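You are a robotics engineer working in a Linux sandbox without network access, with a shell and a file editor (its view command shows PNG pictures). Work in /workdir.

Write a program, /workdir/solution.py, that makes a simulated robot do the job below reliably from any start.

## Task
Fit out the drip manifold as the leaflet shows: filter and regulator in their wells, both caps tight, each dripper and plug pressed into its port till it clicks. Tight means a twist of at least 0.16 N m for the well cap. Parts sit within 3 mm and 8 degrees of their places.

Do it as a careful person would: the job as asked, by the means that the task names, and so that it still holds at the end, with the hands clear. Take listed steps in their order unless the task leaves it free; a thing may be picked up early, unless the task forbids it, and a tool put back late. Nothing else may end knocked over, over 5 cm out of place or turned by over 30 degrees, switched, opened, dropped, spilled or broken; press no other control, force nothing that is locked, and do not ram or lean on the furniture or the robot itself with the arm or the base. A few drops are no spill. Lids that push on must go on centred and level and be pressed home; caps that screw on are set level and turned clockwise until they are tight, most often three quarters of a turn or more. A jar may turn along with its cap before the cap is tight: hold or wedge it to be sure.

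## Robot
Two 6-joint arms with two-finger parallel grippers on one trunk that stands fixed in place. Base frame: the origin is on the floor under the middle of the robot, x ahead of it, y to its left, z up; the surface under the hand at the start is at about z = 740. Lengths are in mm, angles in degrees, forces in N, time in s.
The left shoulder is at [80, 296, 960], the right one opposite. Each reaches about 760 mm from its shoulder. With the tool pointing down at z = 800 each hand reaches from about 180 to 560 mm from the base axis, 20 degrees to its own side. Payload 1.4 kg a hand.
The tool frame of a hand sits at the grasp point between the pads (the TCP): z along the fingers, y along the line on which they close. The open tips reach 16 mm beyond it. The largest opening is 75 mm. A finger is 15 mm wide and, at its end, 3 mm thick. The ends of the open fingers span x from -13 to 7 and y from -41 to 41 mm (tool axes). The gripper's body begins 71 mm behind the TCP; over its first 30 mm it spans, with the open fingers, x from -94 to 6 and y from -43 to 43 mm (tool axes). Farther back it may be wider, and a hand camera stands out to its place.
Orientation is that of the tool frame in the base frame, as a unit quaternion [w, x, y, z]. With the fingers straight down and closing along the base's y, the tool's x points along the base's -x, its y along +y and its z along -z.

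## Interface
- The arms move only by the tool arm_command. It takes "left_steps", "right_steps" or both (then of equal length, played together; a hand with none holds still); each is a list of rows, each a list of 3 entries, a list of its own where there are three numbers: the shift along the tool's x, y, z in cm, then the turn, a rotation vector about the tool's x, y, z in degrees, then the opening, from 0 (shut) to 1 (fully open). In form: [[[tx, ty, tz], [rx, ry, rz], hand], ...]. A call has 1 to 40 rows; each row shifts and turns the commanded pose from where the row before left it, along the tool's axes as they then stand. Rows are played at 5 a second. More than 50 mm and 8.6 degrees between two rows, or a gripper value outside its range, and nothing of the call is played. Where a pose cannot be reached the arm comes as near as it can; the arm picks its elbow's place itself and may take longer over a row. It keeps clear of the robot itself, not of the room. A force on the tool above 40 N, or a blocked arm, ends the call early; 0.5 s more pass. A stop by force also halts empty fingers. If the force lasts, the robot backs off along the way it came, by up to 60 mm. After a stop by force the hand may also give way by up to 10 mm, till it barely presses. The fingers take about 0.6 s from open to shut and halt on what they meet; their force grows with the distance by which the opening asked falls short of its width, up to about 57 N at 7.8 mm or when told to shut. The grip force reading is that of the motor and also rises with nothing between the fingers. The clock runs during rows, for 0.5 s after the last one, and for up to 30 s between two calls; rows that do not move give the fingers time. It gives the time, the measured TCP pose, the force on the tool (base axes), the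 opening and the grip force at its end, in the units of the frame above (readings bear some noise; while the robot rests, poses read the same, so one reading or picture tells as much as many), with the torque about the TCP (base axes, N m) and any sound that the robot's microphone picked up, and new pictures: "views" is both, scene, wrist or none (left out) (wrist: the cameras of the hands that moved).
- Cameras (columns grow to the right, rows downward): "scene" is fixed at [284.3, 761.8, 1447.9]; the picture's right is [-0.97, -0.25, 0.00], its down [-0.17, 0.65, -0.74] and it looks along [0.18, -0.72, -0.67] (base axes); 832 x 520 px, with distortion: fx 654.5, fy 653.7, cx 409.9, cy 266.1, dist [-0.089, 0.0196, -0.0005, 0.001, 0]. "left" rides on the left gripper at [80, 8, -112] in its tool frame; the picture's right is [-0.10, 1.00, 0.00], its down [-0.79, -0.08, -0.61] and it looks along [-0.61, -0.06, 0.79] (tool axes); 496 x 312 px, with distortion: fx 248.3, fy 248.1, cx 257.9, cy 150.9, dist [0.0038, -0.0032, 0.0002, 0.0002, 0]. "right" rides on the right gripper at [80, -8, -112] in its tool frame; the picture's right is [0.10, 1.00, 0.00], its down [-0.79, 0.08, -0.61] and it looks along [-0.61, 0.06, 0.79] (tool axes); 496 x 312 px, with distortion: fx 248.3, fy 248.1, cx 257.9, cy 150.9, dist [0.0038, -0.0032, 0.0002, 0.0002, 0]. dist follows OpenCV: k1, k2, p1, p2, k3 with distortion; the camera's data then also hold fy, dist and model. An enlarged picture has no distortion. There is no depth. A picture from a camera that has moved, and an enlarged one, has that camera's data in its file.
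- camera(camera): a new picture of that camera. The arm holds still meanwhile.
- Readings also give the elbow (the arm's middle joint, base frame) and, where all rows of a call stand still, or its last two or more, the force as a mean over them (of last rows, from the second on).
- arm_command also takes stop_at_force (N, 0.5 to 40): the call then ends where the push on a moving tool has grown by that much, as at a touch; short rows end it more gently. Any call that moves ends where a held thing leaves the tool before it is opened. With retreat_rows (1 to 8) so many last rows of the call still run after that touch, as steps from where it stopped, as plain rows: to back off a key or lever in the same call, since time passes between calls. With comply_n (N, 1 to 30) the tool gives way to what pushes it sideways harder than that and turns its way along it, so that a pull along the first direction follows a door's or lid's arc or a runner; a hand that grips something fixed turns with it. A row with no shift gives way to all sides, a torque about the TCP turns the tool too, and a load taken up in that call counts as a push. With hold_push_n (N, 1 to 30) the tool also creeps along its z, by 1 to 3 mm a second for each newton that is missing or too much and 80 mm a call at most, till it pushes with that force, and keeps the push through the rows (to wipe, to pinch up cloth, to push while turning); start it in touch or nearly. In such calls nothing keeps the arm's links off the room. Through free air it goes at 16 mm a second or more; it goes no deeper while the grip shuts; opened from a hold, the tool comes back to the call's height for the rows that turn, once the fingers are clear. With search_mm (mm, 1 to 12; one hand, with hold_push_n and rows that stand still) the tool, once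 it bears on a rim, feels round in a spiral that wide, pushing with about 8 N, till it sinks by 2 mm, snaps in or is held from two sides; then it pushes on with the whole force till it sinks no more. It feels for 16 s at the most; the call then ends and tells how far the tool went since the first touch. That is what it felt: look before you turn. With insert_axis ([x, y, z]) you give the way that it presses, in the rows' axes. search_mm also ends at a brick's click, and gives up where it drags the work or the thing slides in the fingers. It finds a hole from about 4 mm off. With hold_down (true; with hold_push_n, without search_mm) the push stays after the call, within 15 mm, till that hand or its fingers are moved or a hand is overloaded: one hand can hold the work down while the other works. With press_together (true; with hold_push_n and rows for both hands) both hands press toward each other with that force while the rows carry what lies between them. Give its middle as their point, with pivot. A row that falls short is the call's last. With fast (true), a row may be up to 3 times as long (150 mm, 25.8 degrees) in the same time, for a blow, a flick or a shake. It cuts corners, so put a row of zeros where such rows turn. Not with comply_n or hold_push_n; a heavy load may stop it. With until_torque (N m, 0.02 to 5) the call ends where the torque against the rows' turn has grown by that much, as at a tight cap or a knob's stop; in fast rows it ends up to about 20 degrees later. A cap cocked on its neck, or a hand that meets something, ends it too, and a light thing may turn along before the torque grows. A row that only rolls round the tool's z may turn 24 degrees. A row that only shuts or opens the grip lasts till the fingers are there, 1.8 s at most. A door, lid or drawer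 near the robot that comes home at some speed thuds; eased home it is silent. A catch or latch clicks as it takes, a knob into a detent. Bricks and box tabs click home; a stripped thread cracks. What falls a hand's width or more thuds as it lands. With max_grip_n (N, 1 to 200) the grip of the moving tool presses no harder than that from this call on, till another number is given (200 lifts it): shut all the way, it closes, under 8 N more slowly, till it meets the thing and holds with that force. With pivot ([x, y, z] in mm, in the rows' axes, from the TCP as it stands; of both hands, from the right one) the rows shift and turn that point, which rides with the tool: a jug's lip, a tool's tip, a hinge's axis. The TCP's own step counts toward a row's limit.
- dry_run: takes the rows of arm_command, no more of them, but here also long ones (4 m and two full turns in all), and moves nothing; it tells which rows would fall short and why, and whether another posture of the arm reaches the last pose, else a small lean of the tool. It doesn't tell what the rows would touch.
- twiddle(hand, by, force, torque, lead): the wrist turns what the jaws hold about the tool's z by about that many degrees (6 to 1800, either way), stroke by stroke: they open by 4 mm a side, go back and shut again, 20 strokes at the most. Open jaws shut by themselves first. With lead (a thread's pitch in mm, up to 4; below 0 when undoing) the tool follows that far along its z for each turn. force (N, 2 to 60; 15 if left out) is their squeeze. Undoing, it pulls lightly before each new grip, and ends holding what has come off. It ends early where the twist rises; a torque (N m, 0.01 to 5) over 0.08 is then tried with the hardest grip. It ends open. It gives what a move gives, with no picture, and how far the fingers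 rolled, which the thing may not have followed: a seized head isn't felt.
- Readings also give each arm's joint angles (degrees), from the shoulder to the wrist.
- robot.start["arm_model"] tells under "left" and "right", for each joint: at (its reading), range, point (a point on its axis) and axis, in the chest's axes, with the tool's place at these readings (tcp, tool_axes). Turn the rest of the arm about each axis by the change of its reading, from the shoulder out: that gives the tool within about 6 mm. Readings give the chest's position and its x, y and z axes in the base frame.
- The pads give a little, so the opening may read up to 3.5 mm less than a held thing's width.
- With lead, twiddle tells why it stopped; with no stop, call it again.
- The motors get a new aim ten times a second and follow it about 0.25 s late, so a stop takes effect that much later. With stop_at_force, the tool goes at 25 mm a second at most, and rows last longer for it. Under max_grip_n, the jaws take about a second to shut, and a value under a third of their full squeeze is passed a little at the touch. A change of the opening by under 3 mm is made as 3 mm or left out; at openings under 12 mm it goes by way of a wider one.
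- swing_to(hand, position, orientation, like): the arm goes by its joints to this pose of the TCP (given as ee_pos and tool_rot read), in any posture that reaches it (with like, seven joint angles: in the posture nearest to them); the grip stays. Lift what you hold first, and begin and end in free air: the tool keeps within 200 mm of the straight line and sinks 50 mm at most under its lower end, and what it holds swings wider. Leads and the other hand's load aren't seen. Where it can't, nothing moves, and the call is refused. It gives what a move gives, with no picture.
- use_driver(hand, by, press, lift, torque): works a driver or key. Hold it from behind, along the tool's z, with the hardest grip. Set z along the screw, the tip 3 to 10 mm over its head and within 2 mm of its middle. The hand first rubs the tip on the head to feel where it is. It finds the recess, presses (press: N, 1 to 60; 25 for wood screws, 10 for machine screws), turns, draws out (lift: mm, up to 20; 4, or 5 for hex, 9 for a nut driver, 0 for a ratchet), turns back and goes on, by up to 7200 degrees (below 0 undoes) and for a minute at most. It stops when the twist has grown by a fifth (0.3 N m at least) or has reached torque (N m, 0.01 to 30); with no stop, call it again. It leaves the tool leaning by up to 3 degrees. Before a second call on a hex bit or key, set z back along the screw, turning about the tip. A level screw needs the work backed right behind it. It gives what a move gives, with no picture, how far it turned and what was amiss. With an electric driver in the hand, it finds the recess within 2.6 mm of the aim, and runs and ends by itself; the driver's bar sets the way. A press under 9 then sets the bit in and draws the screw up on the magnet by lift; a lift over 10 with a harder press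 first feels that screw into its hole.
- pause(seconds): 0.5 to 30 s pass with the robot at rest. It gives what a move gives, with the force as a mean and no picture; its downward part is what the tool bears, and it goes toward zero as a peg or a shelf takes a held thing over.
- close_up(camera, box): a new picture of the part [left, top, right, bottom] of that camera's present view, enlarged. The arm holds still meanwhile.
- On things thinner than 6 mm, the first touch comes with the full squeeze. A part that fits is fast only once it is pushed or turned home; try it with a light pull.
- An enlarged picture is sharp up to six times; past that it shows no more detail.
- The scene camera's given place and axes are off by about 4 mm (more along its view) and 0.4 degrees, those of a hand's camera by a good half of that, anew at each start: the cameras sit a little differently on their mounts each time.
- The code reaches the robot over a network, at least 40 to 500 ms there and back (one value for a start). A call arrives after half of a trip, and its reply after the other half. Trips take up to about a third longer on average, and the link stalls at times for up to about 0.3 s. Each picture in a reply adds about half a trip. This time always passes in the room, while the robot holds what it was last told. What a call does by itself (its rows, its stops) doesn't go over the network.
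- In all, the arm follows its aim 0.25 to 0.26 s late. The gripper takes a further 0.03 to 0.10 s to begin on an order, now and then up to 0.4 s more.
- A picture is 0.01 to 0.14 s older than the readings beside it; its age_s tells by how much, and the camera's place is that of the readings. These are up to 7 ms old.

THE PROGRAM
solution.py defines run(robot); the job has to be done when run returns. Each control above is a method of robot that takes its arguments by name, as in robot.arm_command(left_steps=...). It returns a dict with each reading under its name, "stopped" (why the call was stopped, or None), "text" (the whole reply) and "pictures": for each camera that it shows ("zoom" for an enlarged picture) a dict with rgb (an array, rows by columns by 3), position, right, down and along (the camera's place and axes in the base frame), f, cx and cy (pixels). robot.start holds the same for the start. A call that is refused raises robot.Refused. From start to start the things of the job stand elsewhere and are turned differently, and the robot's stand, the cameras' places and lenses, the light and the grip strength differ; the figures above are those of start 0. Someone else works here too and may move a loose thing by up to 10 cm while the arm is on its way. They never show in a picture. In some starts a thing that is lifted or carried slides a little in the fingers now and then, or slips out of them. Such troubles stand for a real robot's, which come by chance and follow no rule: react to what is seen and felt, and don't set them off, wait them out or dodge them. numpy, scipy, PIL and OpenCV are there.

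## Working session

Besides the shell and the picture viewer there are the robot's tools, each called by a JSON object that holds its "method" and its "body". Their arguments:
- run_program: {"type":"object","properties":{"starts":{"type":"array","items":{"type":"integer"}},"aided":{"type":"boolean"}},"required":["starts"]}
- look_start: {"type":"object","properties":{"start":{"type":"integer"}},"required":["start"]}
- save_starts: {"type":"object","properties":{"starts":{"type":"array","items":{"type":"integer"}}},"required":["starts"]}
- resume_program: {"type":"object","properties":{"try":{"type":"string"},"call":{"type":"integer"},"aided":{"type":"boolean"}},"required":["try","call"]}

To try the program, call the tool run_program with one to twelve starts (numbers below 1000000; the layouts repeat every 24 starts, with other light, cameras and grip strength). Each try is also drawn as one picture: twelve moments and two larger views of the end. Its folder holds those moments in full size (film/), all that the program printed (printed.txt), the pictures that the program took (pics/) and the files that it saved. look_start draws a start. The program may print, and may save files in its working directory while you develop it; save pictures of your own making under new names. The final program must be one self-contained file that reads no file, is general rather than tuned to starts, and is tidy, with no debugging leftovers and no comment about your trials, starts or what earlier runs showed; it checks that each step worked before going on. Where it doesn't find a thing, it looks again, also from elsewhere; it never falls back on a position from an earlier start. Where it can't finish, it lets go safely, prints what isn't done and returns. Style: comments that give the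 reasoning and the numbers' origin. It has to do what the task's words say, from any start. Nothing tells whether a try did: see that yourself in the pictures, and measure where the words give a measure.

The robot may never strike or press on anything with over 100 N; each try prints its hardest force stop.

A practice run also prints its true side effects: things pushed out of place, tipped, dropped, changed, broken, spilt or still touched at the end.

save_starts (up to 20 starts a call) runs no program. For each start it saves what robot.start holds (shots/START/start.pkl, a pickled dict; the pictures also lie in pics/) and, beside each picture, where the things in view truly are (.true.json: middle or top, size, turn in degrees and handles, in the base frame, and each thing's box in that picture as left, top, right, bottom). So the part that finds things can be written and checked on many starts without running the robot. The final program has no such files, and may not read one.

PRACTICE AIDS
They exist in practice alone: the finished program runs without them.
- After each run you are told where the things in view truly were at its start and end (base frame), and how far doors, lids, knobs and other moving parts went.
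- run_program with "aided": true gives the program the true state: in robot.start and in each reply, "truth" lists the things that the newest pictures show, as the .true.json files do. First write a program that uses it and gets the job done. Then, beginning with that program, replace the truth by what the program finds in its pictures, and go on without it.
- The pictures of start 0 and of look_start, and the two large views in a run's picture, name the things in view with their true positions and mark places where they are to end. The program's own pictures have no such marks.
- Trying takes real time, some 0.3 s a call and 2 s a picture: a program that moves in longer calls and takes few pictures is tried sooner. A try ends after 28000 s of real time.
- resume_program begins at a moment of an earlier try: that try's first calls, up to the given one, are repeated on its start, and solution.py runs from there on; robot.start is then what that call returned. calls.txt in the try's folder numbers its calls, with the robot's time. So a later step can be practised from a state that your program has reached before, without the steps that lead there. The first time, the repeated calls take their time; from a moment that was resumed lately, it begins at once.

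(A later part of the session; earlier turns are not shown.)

```bash
cd /workdir; cat src/65_eyes.py
```

```text
# --------------------------------------------------------------------------------------
# Looking: finding the things, and finding out by how much the arms' readings are off.
# --------------------------------------------------------------------------------------

KINDS = [FILTER, REGULATOR, CAP, RED_DRIPPER, GREEN_DRIPPER, BLUE_DRIPPER, PLUG]
WORK_ZONE = np.array([370, 580])    # half the size of the bench that is searched, in the manifold's frame


class Eyes:
    def __init__(self, place):
        self.place, self.robot = place, place.robot
        self.scene_pose, self.bench_colour = camera_pose(self.robot.start["pictures"]["scene"]), np.ones(3)
        self.last_seen = []         # where parts went missing

    def scene(self, points=None):
        return View(close_up(self.robot, "scene", self.scene_pose, points), self.scene_pose, self.bench_colour)

    def balance(self, views):
        """Divide one camera's pictures by the colour that the bare bench has in them, and give that colour."""
        colours = []
        for view in views:
            pixels = view.grid(6)[0]
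            points = on_level(view, pixels, BENCH_Z)
            bare = ((abs(points[:, :2] - (450, 0)) < (230, 480)).all(1) & view.shows(points)
                    & ~self.place.things().hides(view.eye, points))
            colours.append(view.rgb[pixels[bare, 1], pixels[bare, 0]])
        colour = np.median(np.vstack(colours), axis=0)
        for view in views:
            view.rgb /= colour
        return colour

    def find_manifold(self, view, look):
        """The board's colour gives its middle and its length; the whole model, on an enlarged picture,
        tells which end is which. Gives the motion that would put that picture's camera right."""
        found = [patch for patch, _ in patches(view, BOARD, BOARD_TOP) if norm(patch[0, :2]) < 900]
        for first in found[:3]:
            points = np.vstack([patch for patch in found if norm(patch.mean(0) - first.mean(0)) < 200])
            middle = np.r_[cv2.minAreaRect(points[:, :2].astype(np.float32))[0], BENCH_Z]
            yaw = heading(np.linalg.svd(points - points.mean(0), full_matrices=False)[2][0])
            guesses, fits = [pose(middle, rot(z=yaw + turn)) for turn in (90, -90)], []
            near = look(apply(guesses[0], cube(30 * UP, np.array([100, 215, 35]))))
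            for guess in guesses:
                for shift, turn in (((30, 30, 0.1), (0.01, 0.01, 8)), (6, (0.1, 0.1, 2))):
                    freedom = Freedom(guess[:3, 3], shift, turn)
                    guess = fit_colours(near, Body(MANIFOLD + PIPE, guess), freedom) @ guess
                motion, quality = fit_edges([near], Body(MANIFOLD, guess), Freedom(middle, 8, (1, 1, 2)),
                                            Body(PIPE, guess), reach=5, gap=2.5)
                fits.append((quality, motion @ guess))
            quality, seen = max(fits, key=lambda fit: fit[0])
            if quality > GOOD_FIT:
                # The manifold lies flat on the bench, so whatever else the fit says is the camera's error.
                self.place.manifold = pose((*seen[:2, 3], BENCH_Z), rot(z=heading(seen[:, 0])))
                return self.place.manifold @ inv(seen)

    def in_reach(self, point):
        """Whether a point is on the stretch of bench round the manifold that the arms can get at."""
        return (abs(apply(inv(self.place.manifold), point)[:2]) < WORK_ZONE).all()

    def find_leaflet(self, view):
        """It stands somewhere behind the manifold. The wall is as pale as it is, so its pictures lead the search."""
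        guess, others = self.place.manifold @ pose((225, 0, 0)), self.place.things(but=[LEAFLET])
        for shift in ((40, 90, 0.1), (15, 20, 0.1)):
            freedom = Freedom(guess[:3, 3], shift, (0.01, 0.01, 4))
            guess = fit_colours(view, Body(LEAFLET + LEAFLET_PICTURES, guess), freedom, others) @ guess
        self.place.leaflet = fit_edges([view], Body(LEAFLET, guess), freedom, others, reach=15, gap=5)[0] @ guess

    def find_block(self, view):
        others = self.place.things(but=[DRIPPER_BLOCK])
        for patch, area in patches(view, BLOCK, 14, others):
            if area > 4000 and self.in_reach(patch.mean(0)):
                middle, size, turn = cv2.minAreaRect(patch[:, :2].astype(np.float32))
                guess = pose((*middle, BENCH_Z), rot(z=turn + 90 * (size[0] < size[1])))
                freedom = Freedom(guess[:3, 3], (8, 8, 0.1), (0.01, 0.01, 4))
                start = fit_colours(view, Body(DRIPPER_BLOCK, guess), freedom, others)
                motion, quality = fit_edges([view], Body(DRIPPER_BLOCK, guess), freedom, others, 4, 3, start)
                if quality > GOOD_FIT or self.place.block is None:
                    self.place.block = motion @ guess

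    def sight_manifold(self, view, freedom, rough=False):
        """Put a picture's camera where the manifold in it says that it is. Tells whether that worked."""
        body, others = Body(MANIFOLD, self.place.manifold), self.place.things(but=[MANIFOLD])
        start = fit_colours(view, body + Body(PIPE, self.place.manifold), freedom) if rough else np.eye(4)
        motion, quality = max((fit_edges([view], body, freedom, others, reach, 2.5, start) for reach in (3, 7)),
                              key=lambda fit: fit[1])
        if quality > GOOD_FIT:
            view.place = inv(motion) @ view.place
        return quality > GOOD_FIT

    def sight_from_postures(self, arm):
        """Look at the manifold from postures that differ as much as can be, each with another opening.
        The fingers' outlines tell how the camera sits on the hand."""
        place = self.place
        targets = apply(place.manifold, [(0, -60, BODY_TOP), (0, 40, BODY_TOP)])
        choice = np.array([joints for target in targets for joints in place.viewpoints(arm, target, 290)])
        taken, views, states = [choice[abs(choice - arm.joints).max(1).argmin()]], [], []
        for _ in range(5):
            taken.append(choice[norm(choice[:, None] - taken).min(1).argmax()])
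        for joints, width in zip(sorted(taken, key=lambda joints: joints[5]), (15, 75, 30, 60, 15, 75)):
            arm.opening = width
            place.travel(arm, joints)
            views.append(arm.look())
            states.append((arm.read - arm.slack, arm.tool, arm.width))
        arm.bench_colour = arm.bench_colour * self.balance(views)
        arm.mount = fit_mount(views, [width for _, _, width in states], arm.mount)
        sightings = []
        for view, (read, tool, width) in zip(views, states):
            view.place, view.cover = tool @ arm.mount, arm.cover(width)
            if self.sight_manifold(view, Freedom(tool[:3, 3], 12, 3.5), rough=True):
                sightings.append((read, view.place @ inv(arm.mount)))
        calibrate(arm, sightings)
        if len(sightings) < 3:
            raise Setback(f"the {arm.side} hand's camera hardly makes out the manifold")

    def missing(self):
        return [kind for kind in KINDS if sum(part.kind is kind for part in self.place.parts) < kind.count]

    def spot_parts(self, look, points=None):
        """Add the missing parts that a camera sees. Each patch of a part's colour and about its size
        is checked in an enlarged picture. Gives the spots that stay in doubt."""
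        place, doubts = self.place, []
        view = even_out(look(points), place.things())
        for paint in {kind.paint for kind in self.missing()}:
            for patch, area in patches(view, paint, 12, place.things(), place.fixtures(MANIFOLD, DRIPPER_BLOCK)):
                spot = patch.mean(0)
                likely = [kind for kind in self.missing() if kind.paint == paint and 0.5 < area / kind.radius ** 2 < 14]
                if not likely or not self.in_reach(spot) or place.things().hides(view.eye, spot[None])[0]:
                    continue
                near = even_out(look(cube(spot, max(kind.height for kind in likely))), place.things())
                fits = {kind: fit_resting_part(near, kind, spot, place.things()) for kind in likely}
                found = [Part(kind, fit.place) for kind, fit in fits.items() if fit.quality > GOOD_FIT]
                if found:
                    place.parts.append(max(found, key=lambda part: evidence(near, part.kind.at(part.place), place.things())))
                else:
                    doubts.append(spot)
        return doubts

    def survey(self):
        """Look over the bench with the scene camera, a quarter at a time."""
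        doubts = []
        for arm in self.place.arms:
            self.place.park(arm)
        self.find_block(self.scene(apply(self.place.manifold, cube(np.array([0, -280, 0]), np.array([220, 180, 0])))))
        for corner in cube(0, np.r_[WORK_ZONE, 0])[::2]:
            if self.missing():
                quarter = cube(0.45 * corner + 25 * UP, 0.55 * abs(corner) + 25 * UP)
                doubts += self.spot_parts(self.scene, apply(self.place.manifold, quarter))
        return doubts

    def face(self, target, distance, slant=0, count=1):
        """Bring a hand's camera to look at a point from about that slant, one after the other from up to
        `count` sides. Yields the arm each time."""
        eyes = []
        for arm in sorted(self.place.arms, key=lambda arm: norm(target - shoulder(arm.side)) + 100 * arm.is_parked):
            for joints in self.place.viewpoints(arm, target, distance, slant):
                eye = (arm.tool_at(joints) @ arm.mount)[:3, 3]
                if len(eyes) < count and all(angle(eye - target, other - target) > 25 for other in eyes):
                    eyes.append(eye)
                    arm.opening = 75
                    self.place.travel(arm, joints)
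                    yield arm

    def sweep(self, spots, kinds):
        """Look at one spot after another with the hands' cameras, while a part of some kinds is missing."""
        for spot in spots:
            if set(kinds) & set(self.missing()):
                for arm in self.face(spot, 300):
                    self.spot_parts(arm.look)

    def seek(self, kinds):
        """Look for missing parts: where one was last seen, with the scene camera, where that was in doubt, all over."""
        self.sweep(self.last_seen[-1:], kinds)
        if set(kinds) & set(self.missing()):
            spots = [(x, y, 10) for y in (-200, 0, 200, -400, 400) for x in (0, 170, -200)]
            self.sweep(self.survey()[:4] + list(apply(self.place.manifold, spots)), kinds)

    def correct_near(self, arm, point):
        """Take out what is left of an arm's error by a look at the manifold round a point,
        or else at all of it. Gives the picture, or None where the manifold can't be made out."""
        for points, spread in ((cube(point, np.array([55, 55, 25])), 2.5), (None, 6)):
            view = arm.look(points)
            before = view.place
            if arm.held is not None:
                view.cover += arm.held.kind.at(inv(arm.mount) @ arm.grip)
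            if self.sight_manifold(view, Freedom(point, spread, spread / 6), rough=points is None):
                arm.local = view.place @ inv(before) @ arm.local
                return view

    def sits_right(self, arm, seat):
        """Look whether a part is caught in its seat and straight, or if it has been made fast, whether it is home."""
        view, kind = self.correct_near(arm, seat.mouth + (10 + seat.height / 2) * UP), seat.kind
        if view is None:
            return False
        view.shaded, others = True, self.place.things([seat.part])
        highest = seat.mouth[2] - seat.home[2, 3] - seat.catch + 2
        fit = max((refit(view, kind, raised(seat.home, height), (0.3 + height / 25,) * 2 + (3,), (2, 2, 0.1), others)
                   for height in np.arange(0, highest, 3)), key=lambda fit: evidence(view, kind.at(fit.place), others))
        height, tilt = (fit.place - seat.home)[2, 3], angle(fit.place[:3, 2], UP)
        aside = norm((apply(fit.place, kind.middle) - seat.mouth)[:2])
        # The task allows 3 mm and 8 degrees. What isn't down yet can still lean a little more.
        right = (fit.quality > GOOD_FIT and aside < 2.5 + 0.1 * height and tilt < 6 + 0.15 * height
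                 and -2.5 < height < (2.5 if seat.fast else highest))
        if right:
            seat.part.place = raised(seat.home, height)
        return right

    def look_again(self, arm, part):
        """Bring a loose part's pose up to date. Gives the motion from the old pose to the new."""
        view = even_out(arm.look(cube(part.middle, part.kind.height / 2 + 16)), self.place.things())
        fit = fit_resting_part(view, part.kind, part.middle, self.place.things([part]))
        if fit.quality < GOOD_FIT and part.kind is FILTER:
            view.shaded = True
            fit = best_fit([fit, fit_resting_part(view, part.kind, part.middle, self.place.things([part]))])
        if fit.quality < FAIR_FIT:
            self.lose(part, "isn't where it was")
        motion = (pose(apply(fit.place, part.kind.middle) - part.middle)
                  @ about(part.middle, align(part.place[:3, 2], fit.place[:3, 2])))
        part.place = motion @ part.place
        return motion

    def lose(self, part, how):
        self.place.parts.remove(part)
        self.last_seen.append(np.r_[part.middle[:2], BENCH_Z + 10])
        raise Setback(f"a {part.kind.name} {how}")

    def feel_hold(self, arm):
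        if arm.width < 2:
            part, arm.held = arm.held, None
            part.place = arm.tool @ arm.grip
            self.lose(part, "isn't in the fingers")

    def check_hold(self, arm):
        """See whether a part is still in the fingers, and how. Tells whether its pose could be made out."""
        self.feel_hold(arm)
        kind, others = arm.held.kind, self.place.things().moved(inv(arm.tool))
        if others.hides(arm.mount[:3, 3], apply(arm.grip, [kind.necks[0] * UP]))[0]:
            return False
        view = arm.look(apply(arm.tool @ arm.grip, cube(kind.middle, kind.solid.bounds[1] + 7)))
        view.place, view.shaded = arm.mount, True
        grip, quality = fit_held_part(view, kind, arm.grip, others)
        if quality > FAIR_FIT:
            arm.grip = grip
        return quality > FAIR_FIT

    def find_fixtures(self):
        """The manifold comes first, as all else is measured against it."""
        place, middle = self.place, np.array([480, -50, BENCH_Z])
        for arm in place.arms:
            arm.reset_aim()
            place.park(arm)
        view = self.scene(cube(middle, np.array([200, 480, 0])))
        self.bench_colour = self.bench_colour * self.balance([view])
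        error = self.find_manifold(view, self.scene)
        if error is None:
            error = self.find_manifold_by_hand(middle)
        self.scene_pose = error @ self.scene_pose
        self.find_leaflet(self.scene(apply(place.manifold, cube(np.array([300, 0, 130]), np.array([150, 380, 130])))))

    def find_manifold_by_hand(self, middle):
        """Look for it from high up with the hands' cameras. Gives the motion that puts the scene camera right."""
        for aside in (0, 200, -200):
            for arm in self.face(middle + (-50, aside, 0), 400):
                view = arm.look()
                arm.bench_colour = arm.bench_colour * self.balance([view])
                if self.find_manifold(view, arm.look) is not None:
                    view = self.scene(cube(self.place.manifold[:3, 3], np.array([230, 230, 0])))
                    self.sight_manifold(view, Freedom(self.place.manifold[:3, 3], (25, 25, 4), (0.4, 0.4, 4)), rough=True)
                    return view.place @ inv(self.scene_pose)
        raise Setback("the manifold is nowhere to be seen")


def calibrate(arm, sightings):
    """Find the errors of the arm's base, joints and camera with which its readings give the poses that were seen.
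    The spreads are the errors to be expected; the fingers have already fixed the camera's shift."""
    base, mount = Freedom(shoulder(arm.side), (9, 9, 4), 0.8), Freedom(np.zeros(3), 0.6, 0.3)

    def misfit(unknowns):
        at_camera, at_base, offsets, sag, shift = np.split(unknowns, [6, 12, 18, 24])
        arm.base, arm.offsets, arm.sag = base.motion(at_base), offsets * (0.4, 0.8, 0.6, 3.5, 2, 2), SAG * (1 + 0.5 * sag)
        # In the posture that the arm began in, the shift about makes up for the offsets.
        true, read = (forward(arm.side, arm.first_read + off)[6, :3, 3] for off in (arm.offsets, 0))
        arm.shift = read - true + 3 * shift
        misses = [inv(seen) @ arm.tool_at(read + arm.misreading(read)) @ mount.motion(at_camera) for read, seen in sightings]
        # The play in the joints leaves about 0.6 mm and 0.2 degrees unexplained; a miss far beyond that counts less.
        misses = np.ravel([(miss[:3, 3] / 0.6, rotvec(miss) / 0.2) for miss in misses])
        return np.r_[misses / (1 + (misses / 4) ** 2) ** 0.25, unknowns]

    best = least_squares(misfit, np.zeros(27)).x
    misfit(best)
    arm.mount = mount.motion(best[:6]) @ arm.mount


def fit_mount(views, widths, mount):
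    """The camera's pose in the tool frame. To fit one motion to pictures of different openings,
    each picture gets its own pair of fingers."""
    for view in views:
        view.place, view.cover = mount, GRIPPER_RAIL.moved(inv(mount))
    motion = fit_edges(views, [fingers(width, 3) for width in widths], Freedom(np.zeros(3), 3, 0.05), reach=4, gap=1)[0]
    return inv(motion) @ mount
```

```bash
cd /workdir; cat src/70_plan.py src/60_workplace.py
```

```text
# --------------------------------------------------------------------------------------
# Planning. A part that lies on its side has to turn by a right angle on its way, so the hand
# takes it leaning one way and sets it leaning the other. Each choice has a merit: 1 where
# there is room and reach to spare, 0 where there is none.
# --------------------------------------------------------------------------------------

Grip = namedtuple("Grip", "merit pose width lean skew")     # the pose is the part's, in the tool frame
Hold = namedtuple("Hold", "merit arm grip tool opening")    # a hand at a part that rests somewhere
Plan = namedtuple("Plan", "merit part take goal")
Stroke = namedtuple("Stroke", "merit part arm start end")
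NO_HOLD, NO_PLAN = Hold(0.0, None, None, None, None), Plan(0.0, None, None, None)

PAD_POINTS = {(-1.5, 0, 6): 1.0, (0, 0, 8.5): 0.95, (2, 0, 10.5): 0.8}      # with their merits
SPINS = np.array([pose(rotation=rot(z=spin)) for spin in np.arange(0, 360, 7.5)])
RAKE_OPENING, RAKE_LENGTH = 3.0, 70.0


@lru_cache
def grips(kind):
    """Square across its axis, to fit it; or askew, by two of its rims, which only serves to shift it."""
    pinches = [(1.0, neck * UP, 2 * kind.radius, 0) for neck in kind.necks]
    outline = np.array([(0, side * r, z) for r, z in zip(kind.solid.r, kind.solid.z) for side in (1, -1)])
    for skew in (-75, -60, -45, -30, -15, 15, 30, 45, 60, 75):
        turned = outline @ rot(x=skew).T
        ends = [turned[:, 1].argmin(), turned[:, 1].argmax()]
        _, width, stagger = np.ptp(turned[ends], axis=0)
        # Rims that lie far from opposite each other let the part twist out.
        if stagger < 13 and width < 50:
            pinches.append((0.6 * (1 - stagger / 25), outline[ends].mean(0), width, skew))
    return [Grip(merit * pad_merit, pose(pad, pointing(0, lean).T @ rot(x=skew)) @ pose(-middle), width, lean, skew)
            for merit, middle, width, skew in pinches for pad, pad_merit in PAD_POINTS.items() for lean in range(-180, 180, 5)]


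def merit_of(amount, ample):
    """Rises steeply from none, and still a little beyond what is ample."""
    share = np.maximum(amount, 0) / ample
    return 0.9 * np.minimum(share, 1) + 0.1 * share / (share + 1)


def ranked(choices):
    return sorted((choice for choice in choices if choice.merit > 0), key=lambda choice: -choice.merit)


def best_hold(place, arm, part, where, choice, gaps=(22, 14, 8), least=0.0):
    """The best way for a hand to be at a part with one of some grips, its fingers open by one of the gaps.
    The part is round, so the hand may be anywhere round its axis."""
    tools = (where @ SPINS @ np.linalg.inv([grip.pose for grip in choice])[:, None]).reshape(-1, 4, 4)
    merits, widths = np.repeat([(grip.merit, grip.width) for grip in choice], len(SPINS), axis=0).T
    # On a slanting line the fingers would push a part into the bench or lift it off it.
    merits *= (1 - 1.5 * tools[:, 2, 1] ** 2) * (tools[:, 2, 2] < -0.3)
    left = np.flatnonzero(merits > least)
    joints, spare = arm.solve(tools[left])
    merits[left] *= merit_of(spare + 3, 12) * merit_of(np.nan_to_num(joints[:, 2]), 55) * (spare >= 0)
    left, best, count = left[np.argsort(-merits[left])], NO_HOLD, 8
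    # Working out the room takes time, so it is done for the most promising first, till none left can win.
    while len(left) and merits[left[0]] > least:
        batch, left, count = left[:count], left[count:], min(2 * count, 200)
        for gap in gaps:
            bonus = merit_of(gap, gaps[0]) ** 0.5
            hopeful, room = batch, np.full(len(batch), 12.0)
            for height in (0, HOVER / 2, HOVER, None):
                total = merits[hopeful] * bonus * merit_of(room, 6)
                hopeful, room, total = (each[total > least] for each in (hopeful, room, total))
                if len(hopeful) and height is not None:
                    room = np.minimum(room, place.room(arm, raised(tools[hopeful], height), widths[hopeful] + gap, [part], 12))
            if len(hopeful):
                i, least = hopeful[total.argmax()], 1.02 * total.max()
                best = Hold(total.max(), arm, choice[i // len(SPINS)], tools[i], widths[i] + gap)
    return best


def hold_to_set(place, arm, part, goal, grip, least=0.0):
    """A part is let go a little above its goal, and by a small opening."""
    return best_hold(place, arm, part, raised(goal, 3), [grip._replace(merit=1)], (10,), least)


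def grips_at_seat(place, part, seat):
    """For each arm, the grips with which it can set a part into a seat, and how well."""
    most = 50 if part.kind.height > 40 else 65      # leaning more, the camera wouldn't see the seat
    return {arm: ranked(grip._replace(merit=grip.merit * hold_to_set(place, arm, part, seat, grip).merit)
                        for grip in grips(part.kind) if -65 <= grip.lean <= most and not grip.skew)
            for arm in place.arms}


def best_take(place, part, where, choices):
    """The best hold of either arm, each with its own choice of grips."""
    best = NO_HOLD
    for arm, choice in choices.items():
        if choice:
            best = (ranked([best, best_hold(place, arm, part, where, choice, least=best.merit)]) + [best])[0]
    return best


def free_places(place, part):
    """Poses in which a part could rest on the bare bench, at the roomiest spots within easy reach."""
    spots = np.array([(x, y, BENCH_Z) for x in range(280, 561, 20) for y in range(-440, 441, 20)])
    room, chosen = place.things([part]).distance(spots + 10 * UP, 70.0) - 0.05 * norm(spots[:, :2] - (400, 0)), []
    while len(chosen) < 10 and room.max() > 20:
        chosen.append(spots[room.argmax()])
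        room[norm(spots - chosen[-1]) < 110] = 0
    # A part that stands on its head can't be turned by a whole right angle; it falls the last 10 degrees.
    tilts = [tilt for tilt in part.kind.tilts if tilt in (0, 90)] + ([100] if part.place[2, 2] < -0.9 else [])
    return [part.kind.resting(spot, yaw, tilt) for spot in chosen for tilt in tilts for yaw in (range(0, 360, 30) if tilt else [0])]


def plan_shifting(place, part, for_seat):
    """The best way to move a part to a place where one of the grips for its seat can take it.
    The search passes over whatever can't beat the best so far by a tenth."""
    span = 30 if part.kind.rests_as_usual(part.place) else 10       # few leans will do for turning a part over
    takes = ranked(best_hold(place, arm, part, part.place, [grip for grip in grips(part.kind) if 0 <= grip.lean - lean < span])
                   for arm in place.arms for lean in range(-180, 180, span))
    onward = ranked(Plan(best_take(place, part, goal, for_seat).merit, part, None, goal) for goal in free_places(place, part))
    best = NO_PLAN
    for plan in onward:
        for take in takes:
            bound = take.merit * plan.merit
            if bound > 1.1 * best.merit:
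                merit = bound * hold_to_set(place, take.arm, part, plan.goal, take.grip, best.merit / bound).merit
                if merit > best.merit:
                    best = Plan(merit, part, take, plan.goal)
    return best


def plan_raking(place, part):
    """The best stroke that draws a part to where it is nearer to an arm's easy reach, 400 mm from its shoulder,
    and has more room. The fingers slope down beyond the part, so that their underside sweeps it along."""
    others, body, best = place.things([part]), part.kind.at(part.place), Stroke(0.0, part, None, None, None)
    tips = hand_balls("left")
    tips = (tips[:, :3] + RAKE_OPENING * tips[:, 4:] * (0, 1, 0))[tips[:, 2] > -35]
    drops = np.arange(0, 45)[:, None, None] * UP
    for arm in place.arms:
        for yaw in range(0, 360, 15):
            way = rot(z=yaw)[:, 0]
            lane = part.middle - np.linspace(0, RAKE_LENGTH, 8)[:, None] * way
            room = others.distance(lane, 60.0) - part.kind.radius
            ease = room - 0.5 * abs(norm((lane - shoulder(arm.side))[:, :2]) - 400)
            promise = 0.3 * merit_of(ease[-1] - ease[0], 30) * (room[2:].min() > 5)
            if part.kind is not PLUG:
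                promise *= 1 - 0.8 * (way @ part.place[:3, 2]) ** 2     # drawn lengthwise, a stubby part tips over
            if promise <= best.merit:
                continue
            beyond = (body.boxes[1][0] - part.middle)[2] * UP + (part.kind.radius + 14) * way
            tools = np.array([pose(part.middle + beyond + 10 * UP, pointing(yaw, lean) @ rot(z=roll)) @ pose(-15 * UP)
                              for lean in range(0, 66, 5) for roll in range(-180, 180, 30)])
            tools = tools[arm.solve(tools)[1] > 0]
            for tool in tools:
                # Down till the fingers are 6 mm into the part, which the soft wrist turns into 1 or 2 N.
                points = apply(tool, tips) - drops
                touch = (body.distance(points.reshape(-1, 3), 1.0).reshape(len(drops), -1) < 0) | (points[..., 2] < BENCH_Z + 10)
                tool[2, 3] -= touch.any(1).argmax() + 6
            ends = pose(-RAKE_LENGTH * way) @ tools
            gaps = [place.room(arm, each, RAKE_OPENING, [part]) for each in (tools, raised(tools, HOVER), (tools + ends) / 2, ends)]
            merits = promise * merit_of(np.min(gaps, axis=0), 8) * (0.5 - 0.5 * tools[:, 2, 2])
            if merits.max(initial=0) > best.merit:
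                best = Stroke(merits.max(), part, arm, tools[merits.argmax()], ends[merits.argmax()])
    return best


# --------------------------------------------------------------------------------------
# The workplace: what is where, and how an arm gets about in it.
# --------------------------------------------------------------------------------------

# Detours, as degrees at the joints halfway: the shoulder lifts the hand, the elbow draws it in.
ARCHES = [np.array([0, -lift, draw * lift, 0, 0, 0]) for draw in (0, 0.6, -0.5) for lift in (0, 8, 16, 28, 42, 60)]


class Part:
    def __init__(self, kind, place):
        self.kind, self.place = kind, place

    @property
    def middle(self):
        return apply(self.place, self.kind.middle)


class Workplace:
    def __init__(self, robot):
        self.robot, self.arms = robot, [Arm(robot, side) for side in OUTWARD]
        self.manifold = self.block = self.leaflet = None
        self.parts = []

    def fixtures(self, *which):
        places = (MANIFOLD, self.manifold), (PIPE, self.manifold), (DRIPPER_BLOCK, self.block), (LEAFLET, self.leaflet)
        return sum((Body(solids, place) for solids, place in places if place is not None and solids in which), Body())

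    def things(self, but=()):
        """All that is known to stand on the bench."""
        but = [*but, *(arm.held for arm in self.arms)]
        fixed = STAND + self.fixtures(*(solids for solids in (MANIFOLD, PIPE, DRIPPER_BLOCK, LEAFLET) if solids not in but))
        return sum((part.kind.at(part.place) for part in self.parts if part not in but), fixed)

    def room(self, arm, tools, width, but=(), up_to=25.0):
        """The gap between the arm and all else at each of some tool poses; -99 where it can't reach."""
        joints, spare = arm.solve(tools)
        widths, gaps, reached = np.ones(len(tools)) * width, np.full(len(tools), -99.0), spare >= 0
        gaps[reached] = self.gaps(arm, tools[reached], joints[reached], widths[reached], but, up_to)
        return gaps

    def gaps(self, arm, tools, joints, widths, but=(), up_to=25.0):
        hand = hand_balls(arm.side)
        if arm.held is not None and arm.held not in but:
            kind = arm.held.kind
            hand = np.vstack([hand] + [(*apply(arm.grip, z * UP), kind.radius + 2, 0) for z in (4, kind.height - 4)])
        middles, radii = arm_balls(arm.side, tools, joints, hand, widths)
        # Heights are known better than places, so a gap to the bench counts threefold.
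        free = radii + np.minimum(3 * (middles[..., 2] - radii - BENCH_Z), up_to)
        free = self.things(but).distance(middles.reshape(-1, 3), free.ravel()).reshape(free.shape)
        return (free - radii).min(1)

    def margin(self, arm, path):
        """By how much a way through some joint angles is clearer than the 24 mm it should be. Near its
        ends it can't be much clearer than the ends are."""
        tools = np.array([arm.tool_at(joints) for joints in path])
        gaps = self.gaps(arm, tools, path, np.full(len(path), max(arm.width, arm.opening)))
        ends = gaps[[0, -1]] - 1.5 + 0.15 * norm(tools[:, None, :3, 3] - tools[[0, -1], :3, 3])
        return (gaps - np.minimum(ends.min(1), 24))[1:-1].min()

    def way_to(self, arm, goal):
        """The way to some joint angles, over an arch as high and as far drawn in as the things in between call for."""
        start = arm.joints
        for arch in ARCHES:
            count = int(max(abs(goal - start).max(), 2 * abs(arch).max()) / 5) + 2
            share = (1 - np.cos(np.linspace(0, np.pi, count + 1)))[:, None] / 2
            path = start + share * (goal - start) + arch * np.sqrt(abs(np.sin(np.pi * share)))
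            path[1:] = np.clip(path[1:], LOWEST + arm.offsets - 1, HIGHEST + arm.offsets + 1)
            if self.margin(arm, path) >= 0:
                return path[1:]

    def travel(self, arm, goal):
        """Take an arm to some joint angles, with the other one out of its way; if need be, by way of its own parking place."""
        for other in self.arms:
            if other is not arm and goal is not arm.parked:
                self.park(other)
        if np.isnan(goal).any():
            raise Setback(f"the {arm.side} arm can't reach there")
        arm.local = np.eye(4)
        way = self.way_to(arm, goal)
        if way is None and goal is not arm.parked:
            self.park(arm)
            way = self.way_to(arm, goal)
        arm.goal = goal
        if way is None:
            arm.rise()
            raise Setback(f"the {arm.side} arm finds no clear way")
        arm.follow(way)

    def park(self, arm):
        if not arm.is_parked:
            self.travel(arm, arm.parked)

    def viewpoints(self, arm, target, distance, slant=0):
        """Joint angles from which the hand's camera sees a point just beyond the fingertips. Those come first
        that are near and look at about that slant from straight down."""
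        sight = unit(np.array([-0.42, 0.0, 0.9]))
        tools = np.array([pose(target, pointing(yaw, lean)) @ pose(-arm.mount[:3, 3] - distance * sight)
                          for yaw in range(-150, 151, 15) for lean in range(-40, 61, 10)])
        tools = tools[(self.room(arm, tools, 75, up_to=30) > 25) & (arm.solve(tools)[1] > 4)]
        joints = arm.solve(tools)[0]
        off = abs(np.degrees(np.arccos(-tools[:, 2, :3] @ sight)) - slant)
        return list(joints[np.argsort(abs(joints - arm.joints).max(1) + 5 * off)])
```

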